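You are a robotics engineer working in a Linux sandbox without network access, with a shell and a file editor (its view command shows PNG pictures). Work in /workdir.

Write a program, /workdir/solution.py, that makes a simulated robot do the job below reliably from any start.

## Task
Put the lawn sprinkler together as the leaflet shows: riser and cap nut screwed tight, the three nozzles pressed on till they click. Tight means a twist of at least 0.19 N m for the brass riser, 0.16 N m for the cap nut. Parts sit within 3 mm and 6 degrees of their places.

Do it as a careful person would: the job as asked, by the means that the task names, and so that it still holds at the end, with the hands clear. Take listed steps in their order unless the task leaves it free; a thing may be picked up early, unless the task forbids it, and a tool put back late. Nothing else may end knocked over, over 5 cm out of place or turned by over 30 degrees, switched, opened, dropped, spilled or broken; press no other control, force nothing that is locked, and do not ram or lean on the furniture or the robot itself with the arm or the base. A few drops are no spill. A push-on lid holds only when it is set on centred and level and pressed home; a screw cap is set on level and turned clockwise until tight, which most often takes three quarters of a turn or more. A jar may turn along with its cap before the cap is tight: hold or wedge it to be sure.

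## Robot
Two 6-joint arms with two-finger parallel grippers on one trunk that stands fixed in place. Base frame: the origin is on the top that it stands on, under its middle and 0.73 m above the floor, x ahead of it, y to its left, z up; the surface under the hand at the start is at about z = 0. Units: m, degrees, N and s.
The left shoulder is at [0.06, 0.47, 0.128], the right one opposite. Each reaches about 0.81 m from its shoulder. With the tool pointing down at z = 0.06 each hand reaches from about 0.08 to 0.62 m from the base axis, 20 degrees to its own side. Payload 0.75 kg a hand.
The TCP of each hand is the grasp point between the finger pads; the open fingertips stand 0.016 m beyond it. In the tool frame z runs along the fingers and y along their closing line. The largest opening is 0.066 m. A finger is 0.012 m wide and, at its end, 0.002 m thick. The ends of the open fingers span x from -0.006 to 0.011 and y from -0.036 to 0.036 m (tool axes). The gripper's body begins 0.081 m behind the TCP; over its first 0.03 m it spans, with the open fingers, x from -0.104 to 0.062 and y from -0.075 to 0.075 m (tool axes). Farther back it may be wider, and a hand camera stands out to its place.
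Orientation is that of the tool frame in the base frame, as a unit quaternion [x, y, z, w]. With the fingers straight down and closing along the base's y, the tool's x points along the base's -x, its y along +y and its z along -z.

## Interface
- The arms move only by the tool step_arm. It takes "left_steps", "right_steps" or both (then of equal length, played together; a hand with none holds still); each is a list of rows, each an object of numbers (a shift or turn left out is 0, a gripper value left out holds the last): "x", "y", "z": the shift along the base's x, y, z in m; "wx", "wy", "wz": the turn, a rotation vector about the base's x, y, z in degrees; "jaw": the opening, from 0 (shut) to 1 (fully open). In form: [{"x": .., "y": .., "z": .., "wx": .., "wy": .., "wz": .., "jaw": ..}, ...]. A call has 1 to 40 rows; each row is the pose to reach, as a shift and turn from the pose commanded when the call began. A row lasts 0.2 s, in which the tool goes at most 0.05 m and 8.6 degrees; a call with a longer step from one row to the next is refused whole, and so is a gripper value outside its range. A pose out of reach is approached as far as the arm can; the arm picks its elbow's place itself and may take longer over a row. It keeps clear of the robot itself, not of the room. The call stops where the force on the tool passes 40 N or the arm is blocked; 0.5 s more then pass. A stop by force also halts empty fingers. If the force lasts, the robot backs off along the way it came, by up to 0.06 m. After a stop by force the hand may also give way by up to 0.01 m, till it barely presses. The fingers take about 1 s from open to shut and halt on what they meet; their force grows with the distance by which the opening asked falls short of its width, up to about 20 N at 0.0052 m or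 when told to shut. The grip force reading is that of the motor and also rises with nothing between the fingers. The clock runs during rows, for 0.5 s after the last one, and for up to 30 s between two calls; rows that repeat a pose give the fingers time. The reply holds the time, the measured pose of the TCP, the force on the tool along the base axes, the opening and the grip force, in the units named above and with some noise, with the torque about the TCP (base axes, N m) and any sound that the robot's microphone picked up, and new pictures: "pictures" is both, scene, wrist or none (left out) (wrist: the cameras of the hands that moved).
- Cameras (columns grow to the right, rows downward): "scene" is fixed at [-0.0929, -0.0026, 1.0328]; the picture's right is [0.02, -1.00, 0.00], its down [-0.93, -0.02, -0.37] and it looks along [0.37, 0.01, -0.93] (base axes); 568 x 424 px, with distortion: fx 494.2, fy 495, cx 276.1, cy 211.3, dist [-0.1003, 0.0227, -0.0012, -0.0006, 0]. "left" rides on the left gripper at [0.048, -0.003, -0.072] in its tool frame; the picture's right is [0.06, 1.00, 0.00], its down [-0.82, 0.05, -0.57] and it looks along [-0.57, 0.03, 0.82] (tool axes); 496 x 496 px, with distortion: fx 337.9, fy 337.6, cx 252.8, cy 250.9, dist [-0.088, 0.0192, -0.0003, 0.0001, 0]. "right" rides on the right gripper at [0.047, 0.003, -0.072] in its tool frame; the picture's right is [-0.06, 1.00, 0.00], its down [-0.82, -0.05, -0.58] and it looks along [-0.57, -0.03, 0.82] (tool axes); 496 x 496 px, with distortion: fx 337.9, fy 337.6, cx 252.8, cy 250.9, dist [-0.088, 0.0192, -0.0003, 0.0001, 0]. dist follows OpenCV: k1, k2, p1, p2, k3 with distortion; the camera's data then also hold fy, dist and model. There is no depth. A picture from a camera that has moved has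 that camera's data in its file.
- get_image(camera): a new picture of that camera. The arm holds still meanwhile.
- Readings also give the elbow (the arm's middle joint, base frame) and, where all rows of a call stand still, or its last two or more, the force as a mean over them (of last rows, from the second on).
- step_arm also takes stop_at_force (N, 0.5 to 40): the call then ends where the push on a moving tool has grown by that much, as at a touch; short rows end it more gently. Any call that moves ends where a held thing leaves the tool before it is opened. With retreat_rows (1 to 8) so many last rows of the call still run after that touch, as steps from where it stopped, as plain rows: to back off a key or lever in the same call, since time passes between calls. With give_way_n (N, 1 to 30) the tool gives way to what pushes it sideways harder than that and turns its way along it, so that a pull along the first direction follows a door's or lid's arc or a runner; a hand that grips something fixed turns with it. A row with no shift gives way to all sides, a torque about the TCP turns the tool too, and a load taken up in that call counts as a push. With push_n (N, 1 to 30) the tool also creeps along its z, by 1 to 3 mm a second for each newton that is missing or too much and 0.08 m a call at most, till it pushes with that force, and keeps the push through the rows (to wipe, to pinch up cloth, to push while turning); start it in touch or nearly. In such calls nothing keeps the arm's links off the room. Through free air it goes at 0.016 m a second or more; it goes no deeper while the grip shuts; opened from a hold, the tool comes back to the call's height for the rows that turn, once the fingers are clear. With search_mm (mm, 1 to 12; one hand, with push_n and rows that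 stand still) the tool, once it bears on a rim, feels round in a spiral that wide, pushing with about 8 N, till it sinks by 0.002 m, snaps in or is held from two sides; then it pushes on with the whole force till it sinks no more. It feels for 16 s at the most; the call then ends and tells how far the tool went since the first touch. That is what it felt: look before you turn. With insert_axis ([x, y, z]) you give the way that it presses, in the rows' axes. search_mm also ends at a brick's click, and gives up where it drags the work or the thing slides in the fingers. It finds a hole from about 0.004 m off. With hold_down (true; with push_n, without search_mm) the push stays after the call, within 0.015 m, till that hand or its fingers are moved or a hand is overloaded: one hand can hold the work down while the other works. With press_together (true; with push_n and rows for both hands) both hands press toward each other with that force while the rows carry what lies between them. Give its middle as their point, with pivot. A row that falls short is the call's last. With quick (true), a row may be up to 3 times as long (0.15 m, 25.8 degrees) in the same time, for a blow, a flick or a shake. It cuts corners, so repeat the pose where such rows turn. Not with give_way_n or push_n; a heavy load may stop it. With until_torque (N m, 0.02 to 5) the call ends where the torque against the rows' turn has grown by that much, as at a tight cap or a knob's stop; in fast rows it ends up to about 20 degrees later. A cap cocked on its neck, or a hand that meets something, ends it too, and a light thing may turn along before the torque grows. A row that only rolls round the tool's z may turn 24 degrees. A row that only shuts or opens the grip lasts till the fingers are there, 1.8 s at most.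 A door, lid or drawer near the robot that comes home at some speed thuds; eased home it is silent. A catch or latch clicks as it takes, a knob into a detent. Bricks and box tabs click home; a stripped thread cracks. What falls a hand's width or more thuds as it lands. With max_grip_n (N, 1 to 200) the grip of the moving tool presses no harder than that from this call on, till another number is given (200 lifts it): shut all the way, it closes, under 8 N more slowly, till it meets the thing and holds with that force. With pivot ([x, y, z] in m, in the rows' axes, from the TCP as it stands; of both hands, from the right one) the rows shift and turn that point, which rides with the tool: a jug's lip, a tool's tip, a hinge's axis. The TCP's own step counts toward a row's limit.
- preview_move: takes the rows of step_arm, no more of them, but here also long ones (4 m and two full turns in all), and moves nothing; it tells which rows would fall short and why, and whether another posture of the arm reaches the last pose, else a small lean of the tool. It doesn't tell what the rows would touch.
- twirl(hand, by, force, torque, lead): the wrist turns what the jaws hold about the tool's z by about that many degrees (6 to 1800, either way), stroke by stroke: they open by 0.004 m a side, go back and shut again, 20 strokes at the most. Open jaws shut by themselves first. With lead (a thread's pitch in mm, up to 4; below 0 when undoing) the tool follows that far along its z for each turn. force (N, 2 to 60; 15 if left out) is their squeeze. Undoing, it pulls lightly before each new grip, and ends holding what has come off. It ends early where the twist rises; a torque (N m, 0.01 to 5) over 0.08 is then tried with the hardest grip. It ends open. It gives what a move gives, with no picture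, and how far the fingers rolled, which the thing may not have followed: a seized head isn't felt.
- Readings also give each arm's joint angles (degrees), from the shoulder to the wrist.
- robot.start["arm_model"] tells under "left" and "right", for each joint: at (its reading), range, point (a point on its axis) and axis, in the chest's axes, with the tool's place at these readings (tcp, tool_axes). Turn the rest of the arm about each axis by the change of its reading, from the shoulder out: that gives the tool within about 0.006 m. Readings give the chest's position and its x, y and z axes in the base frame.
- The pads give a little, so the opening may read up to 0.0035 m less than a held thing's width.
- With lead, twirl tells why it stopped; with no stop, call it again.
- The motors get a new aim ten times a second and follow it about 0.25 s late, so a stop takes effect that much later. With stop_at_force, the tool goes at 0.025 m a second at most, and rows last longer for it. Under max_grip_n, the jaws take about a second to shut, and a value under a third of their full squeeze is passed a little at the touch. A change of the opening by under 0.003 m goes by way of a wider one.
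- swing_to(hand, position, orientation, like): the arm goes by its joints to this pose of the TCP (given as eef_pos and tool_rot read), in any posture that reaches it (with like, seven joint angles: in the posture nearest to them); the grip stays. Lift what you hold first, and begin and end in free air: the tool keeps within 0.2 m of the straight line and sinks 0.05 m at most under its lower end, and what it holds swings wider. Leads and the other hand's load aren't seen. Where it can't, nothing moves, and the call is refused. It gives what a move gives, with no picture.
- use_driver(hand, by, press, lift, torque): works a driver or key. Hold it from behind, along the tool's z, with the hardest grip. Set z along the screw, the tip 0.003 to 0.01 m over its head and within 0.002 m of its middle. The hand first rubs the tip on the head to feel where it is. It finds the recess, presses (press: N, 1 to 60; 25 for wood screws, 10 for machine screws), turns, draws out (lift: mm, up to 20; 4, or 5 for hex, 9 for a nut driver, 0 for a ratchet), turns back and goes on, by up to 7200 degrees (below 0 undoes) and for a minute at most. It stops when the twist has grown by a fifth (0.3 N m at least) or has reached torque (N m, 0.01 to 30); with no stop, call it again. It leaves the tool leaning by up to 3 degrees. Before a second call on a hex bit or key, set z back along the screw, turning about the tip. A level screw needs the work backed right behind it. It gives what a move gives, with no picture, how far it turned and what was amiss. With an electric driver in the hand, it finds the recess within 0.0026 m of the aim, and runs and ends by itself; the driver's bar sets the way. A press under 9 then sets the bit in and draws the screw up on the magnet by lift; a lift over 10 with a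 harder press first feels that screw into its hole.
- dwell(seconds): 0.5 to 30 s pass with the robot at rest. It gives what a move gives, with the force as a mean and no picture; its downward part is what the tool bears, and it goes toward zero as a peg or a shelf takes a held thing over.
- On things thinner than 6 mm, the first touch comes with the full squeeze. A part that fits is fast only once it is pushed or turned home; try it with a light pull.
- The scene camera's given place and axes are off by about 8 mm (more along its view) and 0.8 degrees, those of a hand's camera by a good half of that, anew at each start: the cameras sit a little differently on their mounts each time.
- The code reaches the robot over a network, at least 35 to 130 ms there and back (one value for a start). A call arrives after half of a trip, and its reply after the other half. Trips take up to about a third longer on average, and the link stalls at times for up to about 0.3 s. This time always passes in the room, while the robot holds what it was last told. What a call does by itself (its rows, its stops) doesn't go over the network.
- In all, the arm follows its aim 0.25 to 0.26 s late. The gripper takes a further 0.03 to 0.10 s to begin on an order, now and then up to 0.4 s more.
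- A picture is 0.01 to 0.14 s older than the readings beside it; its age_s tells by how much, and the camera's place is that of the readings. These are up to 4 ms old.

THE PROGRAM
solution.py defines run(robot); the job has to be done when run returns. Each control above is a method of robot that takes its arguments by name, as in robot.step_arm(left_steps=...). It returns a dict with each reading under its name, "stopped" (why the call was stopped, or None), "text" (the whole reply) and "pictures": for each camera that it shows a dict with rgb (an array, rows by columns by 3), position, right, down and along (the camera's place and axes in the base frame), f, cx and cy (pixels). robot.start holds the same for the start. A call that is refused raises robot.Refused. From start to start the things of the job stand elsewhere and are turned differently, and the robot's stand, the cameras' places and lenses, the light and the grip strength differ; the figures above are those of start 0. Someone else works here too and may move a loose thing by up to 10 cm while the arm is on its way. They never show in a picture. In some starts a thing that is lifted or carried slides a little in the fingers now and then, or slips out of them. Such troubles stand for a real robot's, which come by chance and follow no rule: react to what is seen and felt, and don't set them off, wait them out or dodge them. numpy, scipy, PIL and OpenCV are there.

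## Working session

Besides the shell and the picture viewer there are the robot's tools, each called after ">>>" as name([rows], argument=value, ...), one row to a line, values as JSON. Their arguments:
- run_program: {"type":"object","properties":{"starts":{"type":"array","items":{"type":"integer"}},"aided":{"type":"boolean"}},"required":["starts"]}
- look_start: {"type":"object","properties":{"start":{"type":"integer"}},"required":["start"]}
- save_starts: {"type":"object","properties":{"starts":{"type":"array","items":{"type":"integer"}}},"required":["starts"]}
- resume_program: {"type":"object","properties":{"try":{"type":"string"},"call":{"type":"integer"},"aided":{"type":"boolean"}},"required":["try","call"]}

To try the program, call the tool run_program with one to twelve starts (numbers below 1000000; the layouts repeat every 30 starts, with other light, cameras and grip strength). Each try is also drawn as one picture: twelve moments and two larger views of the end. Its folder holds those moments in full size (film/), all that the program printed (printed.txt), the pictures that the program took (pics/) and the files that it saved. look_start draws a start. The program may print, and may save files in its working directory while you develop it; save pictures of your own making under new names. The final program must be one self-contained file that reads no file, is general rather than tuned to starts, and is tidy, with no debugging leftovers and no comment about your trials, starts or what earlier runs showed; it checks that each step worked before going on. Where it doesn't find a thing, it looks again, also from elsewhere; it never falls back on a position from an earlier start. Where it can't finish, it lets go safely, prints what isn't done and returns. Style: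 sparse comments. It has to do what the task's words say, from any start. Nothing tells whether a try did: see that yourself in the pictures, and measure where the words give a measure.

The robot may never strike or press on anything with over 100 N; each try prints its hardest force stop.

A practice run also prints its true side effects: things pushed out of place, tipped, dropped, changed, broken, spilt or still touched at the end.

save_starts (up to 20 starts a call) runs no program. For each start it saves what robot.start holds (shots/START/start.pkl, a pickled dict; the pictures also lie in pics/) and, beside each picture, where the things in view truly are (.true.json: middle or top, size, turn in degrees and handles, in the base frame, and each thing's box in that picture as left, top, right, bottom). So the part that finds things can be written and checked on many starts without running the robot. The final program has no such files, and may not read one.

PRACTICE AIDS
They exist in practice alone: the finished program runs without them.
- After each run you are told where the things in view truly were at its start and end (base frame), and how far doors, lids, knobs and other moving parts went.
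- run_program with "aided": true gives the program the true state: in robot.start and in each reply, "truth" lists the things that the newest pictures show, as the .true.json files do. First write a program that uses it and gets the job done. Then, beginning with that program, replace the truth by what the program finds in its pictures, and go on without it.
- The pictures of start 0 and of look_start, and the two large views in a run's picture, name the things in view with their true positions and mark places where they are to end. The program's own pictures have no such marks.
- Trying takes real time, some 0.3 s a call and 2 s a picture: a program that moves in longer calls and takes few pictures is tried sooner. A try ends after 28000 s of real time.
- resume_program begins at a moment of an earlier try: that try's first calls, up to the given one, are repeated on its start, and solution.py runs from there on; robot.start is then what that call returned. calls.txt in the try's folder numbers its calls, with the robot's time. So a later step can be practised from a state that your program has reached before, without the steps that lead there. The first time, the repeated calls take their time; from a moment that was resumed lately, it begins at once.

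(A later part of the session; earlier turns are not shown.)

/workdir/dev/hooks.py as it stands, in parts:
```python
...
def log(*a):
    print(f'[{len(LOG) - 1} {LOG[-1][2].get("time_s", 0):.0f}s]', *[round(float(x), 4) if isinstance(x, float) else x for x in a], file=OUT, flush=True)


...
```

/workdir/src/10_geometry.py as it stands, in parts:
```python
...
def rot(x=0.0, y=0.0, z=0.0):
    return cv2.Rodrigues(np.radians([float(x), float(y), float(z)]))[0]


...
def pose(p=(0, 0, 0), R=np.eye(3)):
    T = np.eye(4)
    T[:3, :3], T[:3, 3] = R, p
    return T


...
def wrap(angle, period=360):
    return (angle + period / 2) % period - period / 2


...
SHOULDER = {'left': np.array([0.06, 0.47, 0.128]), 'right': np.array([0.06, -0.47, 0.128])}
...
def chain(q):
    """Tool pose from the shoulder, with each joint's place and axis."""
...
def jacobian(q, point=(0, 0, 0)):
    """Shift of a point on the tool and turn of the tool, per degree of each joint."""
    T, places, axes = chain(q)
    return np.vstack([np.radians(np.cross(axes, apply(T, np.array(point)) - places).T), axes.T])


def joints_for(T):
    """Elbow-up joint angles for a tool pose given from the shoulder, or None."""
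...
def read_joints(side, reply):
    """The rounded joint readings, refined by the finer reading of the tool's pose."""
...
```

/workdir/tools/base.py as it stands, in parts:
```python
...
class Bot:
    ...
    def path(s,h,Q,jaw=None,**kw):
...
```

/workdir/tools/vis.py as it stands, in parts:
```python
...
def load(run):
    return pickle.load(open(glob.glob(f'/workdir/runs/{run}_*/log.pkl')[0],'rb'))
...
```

```bash
cd /workdir && sed -n '/\[69 135s\]/,/\[191 252s\] SEAT/p' runs/023_start307/out.txt | cut -c1-190
```

```text
[69 135s] examined rotor share 1.62 pos [331.59 222.81  12.34] tilt 0.1 moved  TRUE [0.341, 0.236] 0.012 t0 y4
[69 135s] plan grit screen 0.0092 direct right 0.0 squeeze 0.0
[72 142s] loose grit screen share 0.91 pos [ 210.79 -272.36   -0.29] tilt 0.1 moved [-0.19  0.21 -0.17 -0.04  0.07  0.  ] TRUE [0.209, -0.272] 0.0 t0 y144
[73 143s]    step left 16.1 side [-0.03 -0.33] turn [ 0.23 -0.2  -0.  ] F [-0.2, 0.3, 4.8]
[74 144s]    step left 6.7 side [-1.09 -1.55] turn [-0.1   0.13  0.24] F [0.2, 0.7, 4.0]
[75 144s]    step left 1.7 side [ 0.02 -1.11] turn [-0.15 -0.11  0.55] F [0.0, 1.3, 5.3]
[76 145s]    step left 0.1 side [0.91 0.25] turn [-0.06  0.06  0.86] F [0.7, 2.2, 3.9]
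[76 145s] at grasp [ 0.37  0.87 -0.12 -0.09 -0.01  0.86]
[78 147s] gripped 0.0273 32.1
[80 149s] held grit screen share 0.70 pos [ 214.05 -272.77   29.78] tilt 2.1 moved [ 0.89  0.31  1.34  1.49 -1.4  -0.  ] TRUE [0.212, -0.273] 0.029 t0 y145
[82 153s] held grit screen share 0.80 pos [364.15 -70.38  81.98] tilt 0.4 moved [ 0.01  0.05  0.04  0.35 -0.2   0.  ] TRUE [0.363, -0.071] 0.08 t3 y159
[82 153s] foot foot share 0.92 pos [365.64 -69.62  12.75] tilt 0.0 moved [-0.03 -0.08  0.75  0.01 -0.01  0.  ] TRUE [0.384, -0.07] 0.012 t0 y-90
[83 154s]    step left 3.8 side [-0.19 -0.09] turn [ 0.11 -0.05 -0.31] F [-0.3, -0.8, 3.7]
[84 155s]    step left -0.6 side [0.57 0.3 ] turn [ 0.09 -0.37 -0.34] F [1.9, 3.3, 4.1]
[85 156s] held grit screen share 0.79 pos [365.46 -70.77  70.89] tilt 0.5 moved [ 0.02 -0.02 -0.06 -0.05  0.03  0.  ] TRUE [0.364, -0.071] 0.069 t3 y159
[85 156s] foot foot share 0.93 pos [365.72 -69.78  12.69] tilt 0.1 moved [ 0.09 -0.16 -0.06  0.06  0.04 -0.  ] TRUE [0.384, -0.07] 0.012 t0 y-90
[86 156s]    step left 3.6 side [ 0.16 -0.1 ] turn [ 0.   -0.16 -0.02] F [0.7, 1.7, 3.8]
[87 157s]    step left 1.1 side [-0.23  0.97] turn [-0.05 -0.08 -0.06] F [0.5, 1.5, 4.1]
[88 158s]    step left -1.0 side [0.23 0.8 ] turn [-0.02 -0.18 -0.12] F [1.5, 1.4, 4.6]
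[89 159s]    step left -3.7 side [0.41 0.48] turn [ 0.11 -0.14 -0.04] F [2.4, 3.3, 3.2]
[90 160s]    step left -3.7 side [1.65 0.05] turn [ 0.08 -0.46 -0.03] F [-4.6, -5.2, -2.2]
[91 160s]    step left 2.1 side [-0.19 -0.79] turn [ 0.12 -0.22 -0.02] F [-8.6, -12.4, -2.4]
[92 161s]    step left 0.2 side [-0.86 -0.56] turn [ 0.11  0.   -0.01] F [2.2, 2.6, 3.5]
[93 162s]    step left -1.5 side [ 0.33 -0.6 ] turn [ 0.12 -0.24 -0.02] F [2.0, 3.1, 2.2]
[94 163s]    step left -1.7 side [0.73 0.49] turn [ 0.13 -0.29 -0.01] F [1.7, 4.6, 1.4]
[95 164s]    step left 18.2 side [1.83 0.68] turn [ 0.17 -0.44 -0.02] F [1.4, 2.0, 8.1]
[96 164s]    step left 17.4 side [-0.26  0.14] turn [ 0.14  0.09 -0.13] F [1.5, 1.0, 9.7]
[97 165s]    step left 16.2 side [-2.43 -0.67] turn [ 0.14  0.68 -0.  ] F [3.9, 6.0, 12.0]
[98 166s] held grit screen share 0.69 pos [363.79 -72.07  54.65] tilt 15.3 moved [ -3.03  -5.17   0.75 -13.86   8.26  -0.06] TRUE [0.365, -0.07] 0.05 t14 y164
[98 166s] SEAT grit screen [-1.93 -2.29 15.97] inside 7.0 tilt 15.3385
[100 168s] held grit screen share 0.77 pos [363.09 -73.27  86.45] tilt 15.9 moved [ 0.04  0.02 -0.09 -0.08  0.05  0.  ] TRUE [0.364, -0.071] 0.082 t14 y164
[100 168s] foot foot share 0.87 pos [365.49 -69.68  12.67] tilt 0.0 moved [-0.24  0.1  -0.02  0.03  0.03  0.  ] TRUE [0.384, -0.07] 0.012 t0 y-90
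[102 170s] held grit screen share 0.73 pos [366.79 -69.8   87.63] tilt 0.5 moved [-0.06 -0.02 -0.21 -0.23  0.35  0.  ] TRUE [0.366, -0.07] 0.087 t2 y149
[102 170s] foot foot share 0.86 pos [365.2  -69.98  12.59] tilt 0.1 moved [-0.29 -0.3  -0.08  0.06 -0.03 -0.  ] TRUE [0.384, -0.07] 0.012 t0 y-90
[103 171s]    step left 6.9 side [ 0.11 -0.59] turn [0.03 0.15 0.02] F [8.6, 10.9, 0.3]
[104 172s]    step left 1.4 side [-0.13  0.15] turn [ 0.    0.67 -0.05] F [8.6, 11.0, 0.7]
[105 173s]    step left -1.4 side [0.45 1.3 ] turn [0.18 0.32 0.33] F [-5.5, -8.0, -1.5]
[106 174s] held grit screen share 0.73 pos [365.66 -71.62  70.34] tilt 0.5 moved [ 0.14  0.08 -0.13  0.01 -0.17 -0.  ] TRUE [0.365, -0.072] 0.069 t3 y149
[106 174s] foot foot share 0.88 pos [365.2  -69.8   12.77] tilt 0.1 moved [-0.    0.18  0.18  0.08 -0.09 -0.  ] TRUE [0.384, -0.07] 0.012 t0 y-90
[107 175s]    step left 3.1 side [-0.7  -0.12] turn [ 0.42  0.13 -0.22] F [-3.7, -6.4, 0.8]
[108 175s]    step left -0.3 side [-0.5  -0.93] turn [ 0.17 -0.28 -0.  ] F [-7.7, -10.0, -1.7]
[109 176s]    step left -0.6 side [ 0.97 -0.6 ] turn [-0.13 -0.66  0.3 ] F [-6.0, -8.9, -2.2]
[110 177s]    step left -0.3 side [-0.07  0.42] turn [-0.26 -0.46  0.32] F [-3.5, -3.2, 1.3]
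[111 178s]    step left 21.1 side [-1.49  0.95] turn [-0.22  0.07  0.2 ] F [2.2, 1.5, 3.3]
[112 178s]    step left 16.3 side [-1.15  0.83] turn [-0.26  0.25  0.16] F [0.1, 0.8, 3.8]
[113 179s]    step left 11.0 side [-1.69  0.29] turn [-0.32  0.2   0.12] F [-0.2, 0.8, 4.9]
[114 180s]    step left 7.6 side [-1.77  0.33] turn [-0.32  0.22  0.11] F [1.8, 1.2, 4.8]
[115 181s]    step left 3.8 side [-1.43  0.19] turn [-0.34  0.19  0.08] F [0.9, 1.8, 3.9]
[116 182s]    step left 1.9 side [-1.9  0.5] turn [0.01 0.21 0.13] F [-4.7, -6.2, 5.8]
[117 182s]    step left 1.8 side [-2.02  0.44] turn [0.   0.26 0.13] F [-1.0, -0.8, 12.6]
[118 183s] held grit screen share 0.73 pos [365.9  -69.37  40.54] tilt 0.0 moved [-0.44 -0.34  0.51 -0.19  0.17  0.  ] TRUE [0.365, -0.07] 0.039 t3 y149
[118 183s] SEAT grit screen [1.13 1.   1.77] inside 7.0 tilt 0.02
[122 188s] foot foot share 0.78 pos [365.37 -69.54  12.76] tilt 0.1 moved [ 0.18  0.26 -0.02  0.13 -0.07 -0.  ] TRUE [0.384, -0.07] 0.012 t0 y-90
[122 188s] perch grit screen share 0.81 pos [365.57 -68.9   38.35] tilt 0.5 moved [ 0.2   0.64 -0.41 -0.48  0.21 -0.  ] TRUE [0.365, -0.069] 0.038 t0 y151
[122 188s] coloured 0.7497753
[122 188s] CHECKPOINT 1
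[122 188s] plan brass riser 2.0169 direct right 0.0 squeeze 0.0
[124 192s] loose brass riser share 0.89 pos [ 351.83 -335.32   12.18] tilt 0.4 moved [ 0.02  0.12  0.35  0.05  0.15 -0.  ] TRUE [0.35, -0.336] 0.012 t0 y-170
[125 193s]    step left 16.8 side [0.94 1.33] turn [0.16 0.25 0.08] F [1.7, 1.4, 5.5]
[126 194s]    step left 6.6 side [0.28 1.1 ] turn [ 0.08 -0.06 -0.16] F [2.1, -0.4, 3.9]
[127 195s]    step left 1.9 side [-0.06  0.92] turn [ 0.1  -0.05 -0.25] F [1.6, -0.1, 4.8]
[128 196s]    step left -0.4 side [0.13 0.5 ] turn [ 0.1  -0.14 -0.3 ] F [1.2, -0.5, 4.0]
[128 196s] at grasp [-0.08  0.51  0.38  0.15 -0.09 -0.3 ]
[130 198s] gripped 0.0501 32.4
[132 200s] held brass riser share 0.77 pos [ 348.74 -334.82   43.12] tilt 0.3 moved [ 0.25 -0.53  0.23 -0.04  0.03  0.  ] TRUE [0.347, -0.335] 0.043 t0 y-169
[134 203s] held brass riser share 0.83 pos [364.34 -69.34  88.17] tilt 0.8 moved [-0.05 -0.1   0.03 -0.06  0.02 -0.  ] TRUE [0.364, -0.069] 0.087 t1 y-140
[134 203s] foot foot share 0.99 pos [365.74 -69.59  12.93] tilt 0.0 moved [ 0.36 -0.05  0.18 -0.   -0.    0.  ] TRUE [0.384, -0.07] 0.012 t0 y-90
[135 204s]    step left 5.0 side [-1.69  1.87] turn [ 0.12 -0.18  0.38] F [0.8, 1.3, 2.8]
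[136 205s]    step left -0.7 side [-0.02  0.37] turn [ 0.01 -0.4   0.31] F [3.2, 4.4, 1.6]
[137 206s] held brass riser share 0.81 pos [365.54 -69.81  80.11] tilt 0.5 moved [-0.02 -0.   -0.   -0.01  0.02 -0.  ] TRUE [0.365, -0.07] 0.079 t0 y-140
[137 206s] foot foot share 0.98 pos [365.67 -69.68  12.95] tilt 0.0 moved [-0.07 -0.08  0.02 -0.   -0.    0.  ] TRUE [0.384, -0.07] 0.012 t0 y-90
[138 207s]    step left 7.8 side [ 0.74 -0.78] turn [-0.02 -0.12 -0.06] F [1.6, 0.4, 2.6]
[139 208s]    step left 2.7 side [-0.03 -0.75] turn [ 0.08 -0.05 -0.15] F [1.4, 1.3, 3.3]
[140 208s]    step left 1.0 side [ 0.04 -0.77] turn [ 0.08 -0.02 -0.16] F [0.3, 0.2, 3.8]
[141 209s]    step left -1.2 side [-0.86 -0.13] turn [-0.01  0.24  0.02] F [1.0, 1.5, 2.5]
[142 210s]    step left -4.1 side [ 3.13 -0.03] turn [-0.01 -0.77  0.24] F [-8.0, -10.8, -2.3]
[143 211s]    step left -1.2 side [-0.2   0.03] turn [-0.01 -0.19  0.14] F [-7.8, -9.4, -2.8]
[144 212s]    step left 10.8 side [-1.91  0.09] turn [-0.03  0.36  0.19] F [0.7, 0.9, 3.4]
[145 212s]    step left 7.6 side [-2.    0.24] turn [0.04 0.42 0.02] F [-2.0, -2.3, 6.0]
[146 213s]    step left 4.3 side [-2.62  0.43] turn [ 0.09  0.55 -0.01] F [1.0, 1.7, 10.2]
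[147 214s]    step left 3.5 side [-3.72  0.19] turn [ 0.08  0.89 -0.29] F [2.4, 2.1, 11.5]
[148 215s] held brass riser share 0.79 pos [366.33 -68.82  53.35] tilt 11.6 moved [-1.92 -2.19  1.57 -9.56  8.18  0.05] TRUE [0.371, -0.063] 0.047 t11 y-146
[148 215s] SEAT brass riser [0.67 0.86 8.8 ] inside 8.9 tilt 11.6126
[150 217s] held brass riser share 0.86 pos [366.53 -67.93  94.25] tilt 11.4 moved [-0.11 -0.28  0.01  0.13 -0.14  0.  ] TRUE [0.371, -0.062] 0.088 t11 y-147
[150 217s] foot foot share 0.94 pos [365.34 -69.47  12.88] tilt 0.1 moved [-0.32  0.2  -0.07  0.05 -0.02 -0.  ] TRUE [0.384, -0.07] 0.012 t0 y-90
[151 219s]    step left 37.0 side [ 1.88 -1.17] turn [-0.26 -0.18 -0.3 ] F [9.9, 12.9, -0.5]
[152 220s]    step left 14.9 side [ 0.43 -0.68] turn [-0.12 -0.11 -0.11] F [0.5, 0.6, 2.9]
[153 220s]    step left 5.0 side [0.12 0.91] turn [-0.03 -0.06  0.04] F [0.7, 0.8, 3.1]
[154 221s]    step left 1.2 side [0.3  1.55] turn [ 0.08 -0.    0.32] F [0.9, 0.8, 2.7]
[155 222s]    step left 0.2 side [0.48 0.13] turn [ 0.13 -0.1   0.16] F [-0.4, -0.5, 2.7]
[156 223s] held brass riser share 0.78 pos [364.92 -69.94  80.29] tilt 0.3 moved [-0.08 -0.   -0.04  0.    0.13  0.  ] TRUE [0.364, -0.07] 0.08 t0 y-147
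[156 223s] foot foot share 0.92 pos [365.76 -69.36  12.67] tilt 0.2 moved [ 0.42  0.12 -0.21 -0.11  0.12 -0.  ] TRUE [0.384, -0.07] 0.012 t0 y-90
[157 224s]    step left 7.7 side [-0.61 -0.41] turn [-0.01 -0.1  -0.03] F [1.5, 0.6, 2.6]
[158 224s]    step left 3.4 side [-0.34 -0.51] turn [ 0.02 -0.06 -0.07] F [0.4, 0.6, 2.3]
[159 225s]    step left -1.7 side [-0.99 -0.47] turn [ 0.02 -0.21 -0.17] F [-0.9, 0.3, 3.2]
[160 226s]    step left -5.2 side [0.93 0.31] turn [ 0.03 -0.41 -0.18] F [2.5, 4.1, 1.0]
[161 227s]    step left -3.9 side [3.52 0.23] turn [ 0.18 -1.25 -0.06] F [-5.5, -7.3, -4.3]
[162 228s]    step left -1.6 side [-0.15  0.1 ] turn [ 0.07 -0.48 -0.03] F [-4.3, -6.6, -0.5]
[163 228s]    step left 9.5 side [-2.28 -0.03] turn [ 0.07  0.31 -0.09] F [1.5, 3.5, 2.8]
[164 229s]    step left 8.0 side [-2.25  0.43] turn [ 0.14  0.49 -0.1 ] F [3.5, 5.1, 8.5]
[165 230s]    step left 7.3 side [-2.98  0.35] turn [ 0.11  0.76 -0.01] F [2.1, 2.8, 9.3]
[166 231s] held brass riser share 0.80 pos [367.55 -67.34  56.01] tilt 3.8 moved [-0.37 -0.28  0.58 -3.19  3.38  0.05] TRUE [0.369, -0.066] 0.054 t3 y-148
[166 231s] SEAT brass riser [ 1.78  2.01 11.74] inside 8.9 tilt 3.8143
[168 233s] held brass riser share 0.86 pos [367.71 -66.62 100.01] tilt 3.2 moved [-0.04 -0.01  0.   -0.03  0.05 -0.  ] TRUE [0.369, -0.065] 0.098 t3 y-149
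[168 233s] foot foot share 0.84 pos [365.43 -69.88  12.7 ] tilt 0.0 moved [-0.33 -0.52  0.03  0.04 -0.03 -0.  ] TRUE [0.384, -0.07] 0.012 t0 y-90
[169 234s]    step left 18.0 side [-1.96  0.82] turn [ 0.17 -0.21 -0.57] F [10.1, 13.2, -1.8]
[170 235s]    step left 9.8 side [-0.13  0.7 ] turn [ 0.21  0.09 -0.8 ] F [8.1, 10.3, -1.7]
[171 236s]    step left 3.1 side [ 0.29 -0.73] turn [-0.12  0.71 -1.28] F [8.1, 11.2, -2.6]
[172 237s]    step left 0.3 side [ 0.52 -0.13] turn [ 0.12  0.43 -0.12] F [-7.2, -10.0, -1.9]
[173 238s] held brass riser share 0.84 pos [365.33 -70.56  80.87] tilt 0.4 moved [ 0.05  0.07 -0.03  0.07 -0.04 -0.  ] TRUE [0.364, -0.071] 0.08 t1 y-148
[173 238s] foot foot share 0.92 pos [365.96 -69.35  12.82] tilt 0.2 moved [ 0.52  0.52  0.12 -0.12  0.13 -0.  ] TRUE [0.384, -0.07] 0.012 t0 y-90
[174 239s]    step left 8.2 side [ 0.61 -1.44] turn [ 0.19 -0.16  0.04] F [0.4, 0.3, 4.2]
[175 239s]    step left 2.5 side [-0.72 -1.74] turn [ 0.16 -0.11 -0.01] F [0.3, 0.8, 2.2]
[176 240s]    step left -0.4 side [-0.39  1.33] turn [-0.06  0.03  0.38] F [0.8, 1.5, 2.7]
[177 241s]    step left -1.6 side [0.37 1.04] turn [-0.03 -0.07  0.29] F [0.6, 1.4, 0.7]
[178 242s]    step left -1.9 side [ 0.73 -1.26] turn [ 0.07 -0.2  -0.05] F [-0.1, -0.4, 2.9]
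[179 242s]    step left -3.2 side [ 1.05 -0.68] turn [ 0.13 -0.37 -0.18] F [-5.5, -7.5, -1.2]
[180 244s]    step left -4.1 side [-0.04  0.51] turn [ 0.09 -0.12  0.46] F [-1.7, -2.2, 1.1]
[181 244s]    step left -3.9 side [-1.28  0.85] turn [0.11 0.2  0.41] F [0.1, 0.8, 0.8]
[182 245s]    step left -4.3 side [ 0.09 -0.75] turn [ 0.22 -0.16  0.22] F [-3.5, -4.7, -1.1]
[183 246s]    step left -4.4 side [ 0.23 -0.75] turn [ 0.22 -0.24  0.23] F [-2.0, -5.1, -1.1]
[184 247s]    step left -4.5 side [ 0.23 -0.75] turn [ 0.22 -0.24  0.23] F [-3.8, -4.8, -1.4]
[185 247s]    step left -4.6 side [ 0.28 -0.82] turn [ 0.22 -0.26  0.23] F [-3.3, -3.6, -1.9]
[186 248s]    step left 2.3 side [ 0.65 -0.1 ] turn [-0.06  0.01 -0.27] F [0.4, 1.9, 2.9]
[187 249s]    step left 1.1 side [ 0.82 -0.37] turn [-0.07 -0.11 -0.31] F [-7.8, -10.3, 5.2]
[188 250s]    step left 1.0 side [ 0.83 -0.37] turn [-0.07 -0.12 -0.31] F [-3.6, -5.1, 14.9]
[189 250s]    step left 1.1 side [ 0.74 -0.28] turn [-0.14 -0.02 -0.29] F [-7.4, -8.7, 12.2]
[190 251s]    step left 1.1 side [ 0.73 -0.35] turn [-0.11 -0.01  0.02] F [-9.4, -12.1, 12.9]
[191 252s] held brass riser share 0.84 pos [365.09 -70.1   49.43] tilt 0.7 moved [ 0.16  0.15  0.06 -0.46  0.47  0.01] TRUE [0.365, -0.07] 0.049 t0 y-149
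[191 252s] SEAT brass riser [-0.45 -0.19  5.01] inside 8.9 tilt 0.6901
```

```bash
cd /workdir && cat > dev/joints.py <<'EOF'
import sys; sys.path.insert(0, '/workdir/dev')
from offline import *
np.set_printoptions(precision=2, suppress=True, linewidth=230, floatmode='fixed', sign=' ')
def history(L):
    """per call: side, nrows, aims (per row), q before, q after, dt"""
    cmd = {}; q = {h: read_joints(h, L[0][2]) for h in SHOULDER}; out = []; t = 0
    for i, (n, kw, r) in enumerate(L[1:], 1):
        if 'left_eef_pos' not in r: continue
        qn = {h: read_joints(h, r) for h in SHOULDER}
        if n == 'swing_to': cmd[kw['hand']] = chain(q[kw['hand']])[0]
        if n == 'step_arm':
            h = 'left' if 'left_steps' in kw else 'right'; rows = kw[h + '_steps']
            if cmd.get(h) is not None:
                P = [pose(cmd[h][:3, 3] + [w['x'], w['y'], w['z']], rot(w['wx'], w['wy'], w['wz']) @ cmd[h][:3, :3]) for w in rows]
                A = [joints_for(T) for T in [cmd[h]] + P]
                if all(a is not None for a in A):
                    out.append(dict(i=i, side=h, before=q[h] + wrap(A[0] - q[h]), aims=np.array([qn[h] + wrap(a - qn[h]) for a in A[1:]]), q0=q[h], q1=qn[h], dt=r['time_s'] - t, t=r['time_s'], F=r[h + '_ft_force'], w=r[h + '_grip_width'], stopped=r['stopped'], pic='pictures' in kw, jaw='jaw' in rows[0]))
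                cmd[h] = None if r['stopped'] else P[-1]
        q, t = qn, r['time_s']
    return out
if __name__ == '__main__':
    L = pickle.load(open(sys.argv[1] + '/log.pkl', 'rb'))
    for c in history(L):
        if int(sys.argv[2]) <= c['i'] <= int(sys.argv[3]):
            print(c['i'], len(c['aims']), '%.2f' % c['dt'], 'daim', c['aims'][-1] - c['before'], 'dq', c['q1'] - c['q0'], 'lag', c['aims'][-1] - c['q1'])
EOF
python3 dev/joints.py runs/023_start307 82 98; echo; python3 dev/joints.py runs/023_start307 134 148; echo;  python3 dev/joints.py runs/023_start307 155 190
```

```text
82 1 0.80 daim [ 0.00 -0.00  0.00 -0.00  0.00  0.00] dq [-0.02  0.26 -0.39  0.00  0.13 -0.06] lag [ 0.03 -0.29 -0.87  0.06  0.19 -0.51]
83 1 0.90 daim [-0.36  0.42  1.30  0.00 -1.38 -0.00] dq [-0.05  0.25  0.69 -0.04 -1.26 -0.35] lag [-0.27 -0.13 -0.26  0.10  0.07 -0.16]
84 1 0.80 daim [-0.01  0.00  0.63  0.00 -0.68 -0.00] dq [-0.05  0.25  0.41  0.02 -0.35 -0.09] lag [-0.22 -0.38 -0.04  0.08 -0.26 -0.07]
85 1 0.80 daim [ 0.00 -0.00  0.00  0.00 -0.00 -0.00] dq [-0.03  0.01  0.12  0.00 -0.04  0.03] lag [-0.20 -0.40 -0.16  0.08 -0.23 -0.10]
86 1 0.90 daim [ 0.03  0.00  1.36  0.00 -1.72  0.00] dq [ 0.01  0.02  1.12  0.09 -1.51 -0.01] lag [-0.18 -0.42  0.09 -0.02 -0.43 -0.09]
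87 1 0.80 daim [-0.01  0.00  0.61  0.00 -0.77 -0.00] dq [-0.14  0.10  0.30  0.04 -0.48 -0.18] lag [-0.05 -0.52  0.39 -0.06 -0.71  0.09]
88 1 0.80 daim [ 0.17 -0.00  0.21  0.00 -0.21  0.00] dq [ 0.03  0.06  0.29 -0.03 -0.26 -0.03] lag [ 0.09 -0.59  0.32 -0.03 -0.66  0.12]
89 1 0.70 daim [ 0.09  0.00 -0.00  0.00 -0.06  0.00] dq [ 0.09  0.03  0.48 -0.12 -0.55  0.20] lag [ 0.09 -0.62 -0.16  0.09 -0.17 -0.08]
90 1 0.80 daim [ 0.05 -0.00 -0.95  0.00  0.99  0.00] dq [ 0.04  0.01 -0.01  0.03  0.31  0.04] lag [ 0.11 -0.63 -1.11  0.06  0.51 -0.12]
91 1 0.90 daim [ 0.00  0.00 -0.73 -0.00  0.47  0.00] dq [ 0.11 -0.01 -1.12 -0.03  0.89  0.11] lag [ 0.00 -0.62 -0.72  0.09  0.09 -0.23]
92 1 0.70 daim [-0.24 -0.00  1.00 -0.00 -0.77 -0.00] dq [-0.03  0.01  0.34 -0.00 -0.58 -0.02] lag [-0.21 -0.63 -0.06  0.09 -0.10 -0.22]
93 1 0.80 daim [-0.06 -0.00  0.05  0.00  0.57 -0.00] dq [ 0.01  0.01  0.31 -0.00 -0.09  0.00] lag [-0.28 -0.64 -0.33  0.10  0.56 -0.22]
94 1 0.80 daim [-0.07  0.00 -0.00 -0.00  0.00 -0.00] dq [-0.12 -0.03  0.10 -0.01 -0.01 -0.11] lag [-0.23 -0.61 -0.42  0.11  0.57 -0.11]
95 1 0.80 daim [ 0.04  0.53  0.78  0.00 -1.18  0.00] dq [-0.00  0.01  0.58 -0.04 -0.44 -0.00] lag [-0.19 -0.09 -0.22  0.15 -0.17 -0.11]
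96 1 0.70 daim [ 0.24  0.17  0.49  0.00 -0.96  0.00] dq [ 0.05  0.01  0.12  0.01 -0.67 -0.05] lag [-0.00  0.07  0.14  0.13 -0.46 -0.06]
97 1 0.80 daim [ 0.02  0.16  0.49  0.00 -0.66  0.00] dq [ 0.09 -0.00  0.21  0.00 -0.80  0.22] lag [-0.07  0.23  0.42  0.13 -0.31 -0.28]
98 1 0.80 daim [-0.00  0.00  0.00 -0.00 -0.00 -0.00] dq [ 0.02  0.01  0.07  0.02 -0.22  0.00] lag [-0.09  0.22  0.35  0.11 -0.09 -0.28]

134 1 0.80 daim [ 0.00 -0.00  0.00  0.00  0.00  0.00] dq [ 0.02  0.20 -0.32 -0.11  0.30  0.02] lag [ 0.10 -0.40 -1.36  0.16  0.49  0.17]
135 1 1.00 daim [-0.36  0.00  1.06  0.00 -1.45  0.02] dq [-0.40  0.03  0.25  0.10 -0.91 -0.03] lag [ 0.14 -0.43 -0.56  0.06 -0.04  0.22]
136 1 0.80 daim [ 0.43 -0.00  0.77  0.00 -0.50  0.00] dq [ 0.13  0.01  1.07  0.11 -0.87  0.04] lag [ 0.45 -0.44 -0.86 -0.05  0.33  0.18]
137 1 0.80 daim [-0.00  0.00  0.00  0.00  0.00 -0.00] dq [ 0.06 -0.01  0.16 -0.03 -0.11 -0.14] lag [ 0.39 -0.43 -1.02 -0.02  0.44  0.32]
138 1 1.00 daim [-0.00  0.31  2.25  0.00 -2.74 -0.00] dq [ 0.07  0.03  2.06  0.04 -2.44  0.00] lag [ 0.32 -0.16 -0.82 -0.06  0.13  0.32]
139 1 0.70 daim [-0.22  0.30  0.54  0.00 -0.97 -0.00] dq [ 0.04  0.34  0.39 -0.10 -0.80 -0.03] lag [ 0.06 -0.20 -0.67  0.04 -0.04  0.35]
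140 1 0.80 daim [-0.09  0.07  0.40  0.00 -0.53 -0.00] dq [ 0.00  0.04  0.27  0.00 -0.35 -0.00] lag [-0.02 -0.17 -0.54  0.04 -0.22  0.35]
141 1 0.80 daim [-0.09  0.03  0.13  0.00 -0.19 -0.00] dq [-0.11  0.08  0.27  0.09 -0.61  0.05] lag [ 0.00 -0.22 -0.68 -0.05  0.21  0.30]
142 1 0.80 daim [-0.01  0.00  0.00  0.00  0.62 -0.00] dq [-0.01  0.12  0.39  0.02  0.49  0.20] lag [ 0.00 -0.34 -1.07 -0.07  0.33  0.10]
143 1 0.80 daim [-0.01  0.00 -1.15 -0.00  0.26  0.00] dq [-0.01  0.10 -0.76 -0.01  0.09 -0.10] lag [ 0.00 -0.43 -1.46 -0.05  0.50  0.20]
144 1 0.80 daim [-0.00 -0.00  1.27  0.00 -1.14 -0.00] dq [-0.02 -0.04  0.26  0.02 -0.78  0.03] lag [ 0.02 -0.39 -0.46 -0.07  0.15  0.17]
145 1 0.70 daim [-0.00  0.45  0.69  0.00 -0.94 -0.00] dq [ 0.01  0.13  0.40 -0.07 -0.59 -0.14] lag [ 0.00 -0.07 -0.17  0.00 -0.21  0.31]
146 1 0.80 daim [-0.00  0.21  0.42  0.00 -0.63 -0.00] dq [-0.00  0.20  0.30 -0.05 -0.63 -0.02] lag [ 0.00 -0.06 -0.06  0.06 -0.21  0.33]
147 1 0.80 daim [ 0.04  0.22  0.40  0.00 -0.62  0.00] dq [ 0.03 -0.00  0.15 -0.00 -0.49 -0.25] lag [ 0.01  0.17  0.18  0.06 -0.33  0.59]
148 1 0.80 daim [ 0.00  0.00  0.00 -0.00 -0.00  0.00] dq [ 0.01  0.01  0.02 -0.02 -0.10  0.01] lag [ 0.00  0.16  0.16  0.08 -0.23  0.58]

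155 1 0.80 daim [ 0.18  0.12  0.04 -0.00 -0.17  0.00] dq [ 0.18  0.09  0.04 -0.06 -0.04  0.03] lag [ 0.19 -0.14 -0.70 -0.04 -0.14 -0.01]
156 1 0.80 daim [ 0.00  0.00 -0.00 -0.00 -0.00 -0.00] dq [ 0.02  0.14  0.02 -0.01 -0.03  0.01] lag [ 0.17 -0.29 -0.71 -0.03 -0.11 -0.02]
157 1 1.00 daim [-0.03  0.77  1.38  0.00 -2.33  0.01] dq [-0.01  0.83  0.97  0.03 -2.01 -0.01] lag [ 0.15 -0.34 -0.31 -0.06 -0.43 -0.00]
158 1 0.70 daim [-0.04  0.15  0.86  0.00 -1.11 -0.00] dq [ 0.02  0.19  0.55 -0.03 -0.78  0.01] lag [ 0.09 -0.38 -0.00 -0.03 -0.76 -0.01]
159 1 0.80 daim [-0.22  0.13  0.48  0.00 -0.64 -0.00] dq [-0.01  0.55  0.12  0.02 -0.52 -0.11] lag [-0.11 -0.80  0.35 -0.04 -0.87  0.10]
160 1 0.80 daim [-0.05 -0.00  0.00  0.00  0.64 -0.00] dq [-0.09  0.01  0.68  0.02 -0.49 -0.10] lag [-0.07 -0.81 -0.32 -0.06  0.26  0.20]
161 1 0.90 daim [ 0.03 -0.00 -1.11 -0.00  1.32  0.00] dq [ 0.09 -0.02 -0.34 -0.20  1.22  0.25] lag [-0.13 -0.78 -1.09  0.14  0.37 -0.06]
162 1 0.70 daim [-0.00 -0.00 -0.00  0.00 -1.14 -0.00] dq [-0.03  0.03 -0.41  0.11 -0.39 -0.03] lag [-0.10 -0.82 -0.68  0.03 -0.38 -0.02]
163 1 0.80 daim [-0.00  0.00  1.18  0.00 -1.24 -0.00] dq [ 0.01  0.01  0.47 -0.02 -1.28 -0.01] lag [-0.11 -0.83  0.02  0.05 -0.34 -0.01]
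164 1 0.80 daim [-0.00  0.23  0.50  0.00 -0.81 -0.00] dq [-0.03 -0.02  0.36 -0.07 -0.52  0.00] lag [-0.09 -0.58  0.16  0.13 -0.63 -0.02]
165 1 0.80 daim [ 0.03  0.28  0.36 -0.00 -0.64  0.00] dq [ 0.01  0.01  0.16 -0.01 -0.43  0.11] lag [-0.06 -0.32  0.37  0.13 -0.83 -0.12]
166 1 0.70 daim [ 0.00 -0.00  0.00 -0.00 -0.00  0.00] dq [ 0.00 -0.01  0.04  0.00 -0.10  0.00] lag [-0.07 -0.31  0.33  0.13 -0.73 -0.12]
167 4 1.60 daim [ 0.00 -4.49 -5.54  0.09  7.23 -0.11] dq [-0.02 -2.87 -3.97  0.22  6.11 -0.07] lag [-0.04 -1.94 -1.24 -0.00  0.39 -0.16]
168 1 0.80 daim [-0.00  0.00 -0.00  0.00  0.00  0.00] dq [-0.00 -0.00 -0.08 -0.00  0.10  0.00] lag [-0.04 -1.93 -1.16 -0.00  0.29 -0.16]
169 1 1.10 daim [ 0.40 -2.48  5.31 -0.94 -5.47  0.00] dq [ 0.28 -2.38  4.40 -1.11 -4.91  0.13] lag [ 0.08 -2.03 -0.25  0.16 -0.27 -0.29]
170 1 0.80 daim [ 0.07  0.00  2.26 -0.00 -2.59  0.00] dq [ 0.01 -0.08  1.83 -0.02 -2.06 -0.15] lag [ 0.14 -1.94  0.18  0.18 -0.81 -0.14]
171 1 0.90 daim [ 0.06  0.00  1.40 -0.00 -1.94  0.00] dq [-0.03 -0.06  1.55  0.51 -2.12 -0.62] lag [ 0.23 -1.89  0.03 -0.32 -0.63  0.48]
172 1 1.00 daim [ 0.13  2.04 -1.14 -0.65  0.94  1.67] dq [ 0.18  0.32  0.02 -0.78 -0.01  1.68] lag [ 0.17 -0.17 -1.13 -0.19  0.32  0.47]
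173 1 0.80 daim [ 0.00  0.00 -0.00  0.00  0.00  0.00] dq [-0.02  0.25 -0.29 -0.10  0.23  0.15] lag [ 0.19 -0.42 -0.84 -0.09  0.10  0.32]
174 1 1.00 daim [ 0.01  1.31  0.91 -0.00 -1.23  0.00] dq [ 0.23  1.04  0.57 -0.15 -1.11  0.38] lag [-0.03 -0.15 -0.49  0.06 -0.03 -0.06]
175 1 0.80 daim [-0.20  0.40  0.56  0.00 -1.13 -0.00] dq [ 0.02  0.60  0.21  0.01 -0.87  0.01] lag [-0.25 -0.36 -0.15  0.06 -0.29 -0.07]
176 1 0.80 daim [-0.20  0.00  0.53  0.00 -0.61 -0.00] dq [-0.45  0.06  0.52  0.26 -0.73 -0.13] lag [-0.01 -0.41 -0.13 -0.21 -0.18  0.06]
177 1 0.70 daim [ 0.39 -0.00  0.00 -0.00  0.53  0.00] dq [ 0.04  0.01  0.21 -0.02 -0.12 -0.04] lag [ 0.34 -0.42 -0.34 -0.19  0.47  0.10]
178 1 0.80 daim [ 0.12  0.01 -0.00 -0.00 -0.53  0.00] dq [ 0.30  0.04 -0.01 -0.10  0.10 -0.01] lag [ 0.16 -0.45 -0.34 -0.09 -0.16  0.11]
179 1 0.80 daim [-0.38  0.01  0.02  0.00 -0.23 -0.00] dq [-0.06  0.13  0.01  0.00  0.02 -0.21] lag [-0.16 -0.57 -0.33 -0.09 -0.41  0.32]
180 1 1.00 daim [-0.08  0.00 -0.00  0.00 -0.32 -0.00] dq [-0.09  0.13  0.04 -0.19 -0.40  0.68] lag [-0.15 -0.70 -0.37  0.09 -0.34 -0.36]
181 1 0.70 daim [ 0.32  0.00 -0.00 -0.00 -0.03  0.00] dq [-0.04  0.02 -0.01 -0.02 -0.33 -0.07] lag [ 0.20 -0.71 -0.36  0.11 -0.04 -0.29]
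182 1 0.80 daim [ 0.10 -0.00  0.00 -0.00  0.47  0.00] dq [ 0.23 -0.01  0.02 -0.12  0.36  0.07] lag [ 0.07 -0.70 -0.38  0.23  0.08 -0.36]
183 1 0.80 daim [ 0.00  0.00 -0.00 -0.00 -0.00  0.00] dq [ 0.00  0.03 -0.04 -0.00  0.08  0.02] lag [ 0.07 -0.73 -0.34  0.24 -0.00 -0.38]
184 1 0.80 daim [ 0.00  0.00  0.00  0.00  0.00 -0.00] dq [-0.00  0.01  0.00  0.00 -0.00  0.00] lag [ 0.07 -0.74 -0.34  0.24  0.00 -0.38]
185 1 0.70 daim [-0.00  0.00 -0.00 -0.00  0.00  0.00] dq [ 0.01  0.00  0.01  0.00 -0.00  0.00] lag [ 0.06 -0.75 -0.35  0.23  0.00 -0.38]
186 1 0.80 daim [-0.43  0.58  0.79  0.43 -1.11 -0.59] dq [-0.28  0.23  0.94  0.58 -1.47 -0.99] lag [-0.09 -0.40 -0.51  0.08  0.36  0.02]
187 1 0.80 daim [-0.02  0.40 -0.00  0.00 -0.96 -0.00] dq [ 0.02  0.13  0.01  0.03 -0.03 -0.04] lag [-0.13 -0.13 -0.52  0.06 -0.57  0.05]
188 1 0.80 daim [-0.13  0.19 -0.00  0.00 -0.19 -0.03] dq [-0.00  0.01  0.00  0.00 -0.01  0.00] lag [-0.26  0.05 -0.52  0.06 -0.76  0.02]
189 1 0.70 daim [-0.00  0.18  0.00 -0.00 -0.07  0.00] dq [-0.04 -0.04  0.08  0.09 -0.14 -0.06] lag [-0.22  0.27 -0.60 -0.03 -0.70  0.08]
190 1 0.80 daim [ 0.34  0.15 -0.00 -0.55 -0.18  0.59] dq [ 0.06  0.00  0.00 -0.19  0.00  0.47] lag [ 0.06  0.42 -0.60 -0.39 -0.88  0.20]
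```

```bash
cd /workdir && cat > /tmp/t.py <<'EOF'
import sys; sys.path.insert(0, '/workdir/dev')
from joints import *
L = pickle.load(open('runs/023_start307/log.pkl', 'rb'))
for c in history(L):
    if 134 <= c['i'] <= 143 or 155 <= c['i'] <= 185:
        r = L[c['i']][2]; h = c['side']
        J = jacobian(c['q1']); J = np.vstack([np.degrees(J[:3]), J[3:]])
        tau = -J.T @ np.r_[r[h + '_ft_force'], r[h + '_ft_torque']]
        k = [0, 1, 2, 4]
        print(c['i'], '%.1f' % c['dt'], 'q', c['q1'][k], 'daim', (c['aims'][-1] - c['before'])[k], 'dq', (c['q1'] - c['q0'])[k], 'lag', (c['aims'][-1] - c['q1'])[k], 'tau', tau[k])
print(L[160][2]['text'][:1500]); print(L[160][2].keys())
EOF
python3 /tmp/t.py
```

```text
134 0.8 q [ 52.07  32.76  65.14  83.67] daim [ 0.00 -0.00  0.00  0.00] dq [ 0.02  0.20 -0.32  0.30] lag [ 0.10 -0.40 -1.36  0.49] tau [-0.37 -1.81 -4.54 -2.82]
135 1.0 q [ 51.66  32.79  65.39  82.76] daim [-0.36  0.00  1.06 -1.45] dq [-0.40  0.03  0.25 -0.91] lag [ 0.14 -0.43 -0.56 -0.04] tau [-0.09  1.14  0.88 -0.01]
136 0.8 q [ 51.79  32.81  66.46  81.89] daim [ 0.43 -0.00  0.77 -0.50] dq [ 0.13  0.01  1.07 -0.87] lag [ 0.45 -0.44 -0.86  0.33] tau [-0.15  0.66  1.52  0.78]
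137 0.8 q [ 51.85  32.80  66.62  81.78] daim [-0.00  0.00  0.00  0.00] dq [ 0.06 -0.01  0.16 -0.11] lag [ 0.39 -0.43 -1.02  0.44] tau [ 0.05  0.94  1.41  0.55]
138 1.0 q [ 51.92  32.83  68.68  79.34] daim [-0.00  0.31  2.25 -2.74] dq [ 0.07  0.03  2.06 -2.44] lag [ 0.32 -0.16 -0.82  0.13] tau [ 0.49  1.09  0.82 -0.02]
139 0.7 q [ 51.96  33.17  69.06  78.55] daim [-0.22  0.30  0.54 -0.97] dq [ 0.04  0.34  0.39 -0.80] lag [ 0.06 -0.20 -0.67 -0.04] tau [ 0.15  1.44  1.15  0.06]
140 0.8 q [ 51.96  33.22  69.34  78.20] daim [-0.09  0.07  0.40 -0.53] dq [ 0.00  0.04  0.27 -0.35] lag [-0.02 -0.17 -0.54 -0.22] tau [ 0.07  1.61  0.88 -0.26]
141 0.8 q [ 51.85  33.30  69.61  77.59] daim [-0.09  0.03  0.13 -0.19] dq [-0.11  0.08  0.27 -0.61] lag [ 0.00 -0.22 -0.68  0.21] tau [-0.07  1.04  0.90  0.04]
142 0.8 q [ 51.83  33.42  70.00  78.08] daim [-0.01  0.00  0.00  0.62] dq [-0.01  0.12  0.39  0.49] lag [ 0.00 -0.34 -1.07  0.33] tau [ 0.14 -1.55 -3.98 -2.38]
143 0.8 q [ 51.83  33.51  69.25  78.17] daim [-0.01  0.00 -1.15  0.26] dq [-0.01  0.10 -0.76  0.09] lag [ 0.00 -0.43 -1.46  0.50] tau [-0.20 -1.78 -3.83 -2.21]
155 0.8 q [ 52.27  23.73  82.43  62.31] daim [ 0.18  0.12  0.04 -0.17] dq [ 0.18  0.09  0.04 -0.04] lag [ 0.19 -0.14 -0.70 -0.14] tau [-0.01  1.00  0.36 -0.36]
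156 0.8 q [ 52.28  23.87  82.45  62.28] daim [ 0.00  0.00 -0.00 -0.00] dq [ 0.02  0.14  0.02 -0.03] lag [ 0.17 -0.29 -0.71 -0.11] tau [ 0.05  0.82 -0.13 -0.64]
157 1.0 q [ 52.27  24.70  83.42  60.27] daim [-0.03  0.77  1.38 -2.33] dq [-0.01  0.83  0.97 -2.01] lag [ 0.15 -0.34 -0.31 -0.43] tau [ 0.42  1.09  0.96  0.09]
158 0.7 q [ 52.29  24.89  83.97  59.49] daim [-0.04  0.15  0.86 -1.11] dq [ 0.02  0.19  0.55 -0.78] lag [ 0.09 -0.38 -0.00 -0.76] tau [-0.00  0.91  0.67 -0.05]
159 0.8 q [ 52.28  25.44  84.09  58.97] daim [-0.22  0.13  0.48 -0.64] dq [-0.01  0.55  0.12 -0.52] lag [-0.11 -0.80  0.35 -0.87] tau [-0.43  1.30  0.64 -0.23]
160 0.8 q [ 52.19  25.44  84.77  58.48] daim [-0.05 -0.00  0.00  0.64] dq [-0.09  0.01  0.68 -0.49] lag [-0.07 -0.81 -0.32  0.26] tau [-0.24  0.46  1.45  0.67]
161 0.9 q [ 52.28  25.42  84.43  59.69] daim [ 0.03 -0.00 -1.11  1.32] dq [ 0.09 -0.02 -0.34  1.22] lag [-0.13 -0.78 -1.09  0.37] tau [ 0.09 -2.35 -3.81 -1.67]
162 0.7 q [ 52.24  25.45  84.02  59.30] daim [-0.00 -0.00 -0.00 -1.14] dq [-0.03  0.03 -0.41 -0.39] lag [-0.10 -0.82 -0.68 -0.38] tau [ 0.39 -0.95 -2.78 -1.86]
163 0.8 q [ 52.26  25.46  84.49  58.03] daim [-0.00  0.00  1.18 -1.24] dq [ 0.01  0.01  0.47 -1.28] lag [-0.11 -0.83  0.02 -0.34] tau [-0.47  1.31  1.70  0.54]
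164 0.8 q [ 52.23  25.44  84.86  57.50] daim [-0.00  0.23  0.50 -0.81] dq [-0.03 -0.02  0.36 -0.52] lag [-0.09 -0.58  0.16 -0.63] tau [-0.11  4.16  4.12  1.09]
165 0.8 q [ 52.24  25.46  85.01  57.07] daim [ 0.03  0.28  0.36 -0.64] dq [ 0.01  0.01  0.16 -0.43] lag [-0.06 -0.32  0.37 -0.83] tau [ 0.09  4.40  3.56  0.58]
166 0.7 q [ 52.24  25.44  85.05  56.97] daim [ 0.00 -0.00  0.00 -0.00] dq [ 0.00 -0.01  0.04 -0.10] lag [-0.07 -0.31  0.33 -0.73] tau [ 0.36  4.91  3.82  0.59]
167 1.6 q [ 52.22  22.58  81.08  63.08] daim [ 0.00 -4.49 -5.54  7.23] dq [-0.02 -2.87 -3.97  6.11] lag [-0.04 -1.94 -1.24  0.39] tau [-0.63 -3.80 -1.43  0.69]
168 0.8 q [ 52.22  22.58  81.00  63.18] daim [-0.00  0.00 -0.00  0.00] dq [-0.00 -0.00 -0.08  0.10] lag [-0.04 -1.93 -1.16  0.29] tau [-0.20 -3.79 -1.69  0.47]
169 1.1 q [ 52.49  20.19  85.40  58.28] daim [ 0.40 -2.48  5.31 -5.47] dq [ 0.28 -2.38  4.40 -4.91] lag [ 0.08 -2.03 -0.25 -0.27] tau [-0.01 -1.01  3.62  2.80]
170 0.8 q [ 52.50  20.11  87.23  56.22] daim [ 0.07  0.00  2.26 -2.59] dq [ 0.01 -0.08  1.83 -2.06] lag [ 0.14 -1.94  0.18 -0.81] tau [-0.00 -0.91  2.79  2.10]
171 0.9 q [ 52.48  20.05  88.78  54.09] daim [ 0.06  0.00  1.40 -1.94] dq [-0.03 -0.06  1.55 -2.12] lag [ 0.23 -1.89  0.03 -0.63] tau [-0.22 -1.23  2.80  2.20]
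172 1.0 q [ 52.66  20.37  88.79  54.08] daim [ 0.13  2.04 -1.14  0.94] dq [ 0.18  0.32  0.02 -0.01] lag [ 0.17 -0.17 -1.13  0.32] tau [ 0.23 -1.05 -3.96 -2.21]
173 0.8 q [ 52.64  20.63  88.50  54.31] daim [ 0.00  0.00 -0.00  0.00] dq [-0.02  0.25 -0.29  0.23] lag [ 0.19 -0.42 -0.84  0.10] tau [ 0.22 -1.65 -4.15 -2.10]
174 1.0 q [ 52.87  21.66  89.07  53.20] daim [ 0.01  1.31  0.91 -1.23] dq [ 0.23  1.04  0.57 -1.11] lag [-0.03 -0.15 -0.49 -0.03] tau [ 0.06  1.85  1.28  0.05]
175 0.8 q [ 52.89  22.27  89.28  52.34] daim [-0.20  0.40  0.56 -1.13] dq [ 0.02  0.60  0.21 -0.87] lag [-0.25 -0.36 -0.15 -0.29] tau [-0.08  0.82  0.66 -0.04]
176 0.8 q [ 52.44  22.33  89.80  51.61] daim [-0.20  0.00  0.53 -0.61] dq [-0.45  0.06  0.52 -0.73] lag [-0.01 -0.41 -0.13 -0.18] tau [-0.18  1.14  1.11  0.17]
177 0.7 q [ 52.48  22.34  90.01  51.49] daim [ 0.39 -0.00  0.00  0.53] dq [ 0.04  0.01  0.21 -0.12] lag [ 0.34 -0.42 -0.34  0.47] tau [-0.16  0.71  0.97  0.61]
178 0.8 q [ 52.78  22.37  90.00  51.59] daim [ 0.12  0.01 -0.00 -0.53] dq [ 0.30  0.04 -0.01  0.10] lag [ 0.16 -0.45 -0.34 -0.16] tau [ 0.11  1.16  0.57 -0.19]
179 0.8 q [ 52.71  22.50  90.02  51.61] daim [-0.38  0.01  0.02 -0.23] dq [-0.06  0.13  0.01  0.02] lag [-0.16 -0.57 -0.33 -0.41] tau [ 0.07 -0.96 -3.13 -1.73]
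180 1.0 q [ 52.63  22.63  90.05  51.22] daim [-0.08  0.00 -0.00 -0.32] dq [-0.09  0.13  0.04 -0.40] lag [-0.15 -0.70 -0.37 -0.34] tau [-0.01  0.04 -0.85 -0.83]
181 0.7 q [ 52.59  22.65  90.04  50.89] daim [ 0.32  0.00 -0.00 -0.03] dq [-0.04  0.02 -0.01 -0.33] lag [ 0.20 -0.71 -0.36 -0.04] tau [-0.14  0.08  0.12 -0.18]
182 0.8 q [ 52.82  22.64  90.06  51.25] daim [ 0.10 -0.00  0.00  0.47] dq [ 0.23 -0.01  0.02  0.36] lag [ 0.07 -0.70 -0.38  0.08] tau [ 0.07 -0.59 -1.89 -0.91]
183 0.8 q [ 52.82  22.67  90.03  51.33] daim [ 0.00  0.00 -0.00 -0.00] dq [ 0.00  0.03 -0.04  0.08] lag [ 0.07 -0.73 -0.34 -0.00] tau [ 0.75 -0.52 -1.67 -0.76]
184 0.8 q [ 52.82  22.68  90.03  51.32] daim [ 0.00  0.00  0.00  0.00] dq [-0.00  0.01  0.00 -0.00] lag [ 0.07 -0.74 -0.34  0.00] tau [-0.01 -0.76 -2.08 -0.98]
185 0.7 q [ 52.83  22.68  90.04  51.32] daim [-0.00  0.00 -0.00  0.00] dq [ 0.01  0.00  0.01 -0.00] lag [ 0.06 -0.75 -0.35  0.00] tau [-0.22 -0.97 -1.88 -0.79]
time_s: 225.9
left_eef_pos: [0.2992, 0.4752, 0.2693]
left_tool_rot: [0.021, 0.999, 0.032, 0.016]
left_ft_force: [-0.6, -0.1, -0.3]
left_ft_torque: [-0.05, -0.01, -0.01]
left_grip_width: 0.066
left_grip_force: 0.1
left_joint angles: [1.8, -23.3, 0.0, 105.4, -3.7, 96.2, -1.2]
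left_elbow: [-0.004, 0.4721, 0.4271]
right_eef_pos: [0.368, -0.0718, 0.0738]
right_tool_rot: [-0.377, 0.921, 0.051, 0.084]
right_ft_force: [2.5, 4.1, 1.0]
right_ft_torque: [-0.23, 0.2, -0.03]
right_grip_width: 0.0489
right_grip_force: 28.4
right_joint angles: [52.2, 25.4, 0.0, 84.8, 0.3, 58.5, 7.6]
right_elbow: [0.1721, -0.326, 0.373]
right joints allow a turn about the tool's z of: [160.0, -180.0]
chest position: [-0.0003, -0.0, 0.128]
chest axes: [[1.0, 0.0, 0.0], [0.0, 1.0, 0.0], [0.0, 0.0, 1.0]]
dict_keys(['stopped', 'text', 'time_s', 'left_eef_pos', 'left_tool_rot', 'left_ft_force', 'left_ft_torque', 'left_grip_width', 'left_grip_force', 'left_joint angles', 'left_elbow', 'right_eef_pos', 'right_tool_rot', 'right_ft_force', 'right_ft_torque', 'right_grip_width', 'right_grip_force', 'right_joint angles', 'right_elbow', "right joints allow a turn about the tool's z of", 'chest position', 'chest axes', 'truth', 'pictures'])
```

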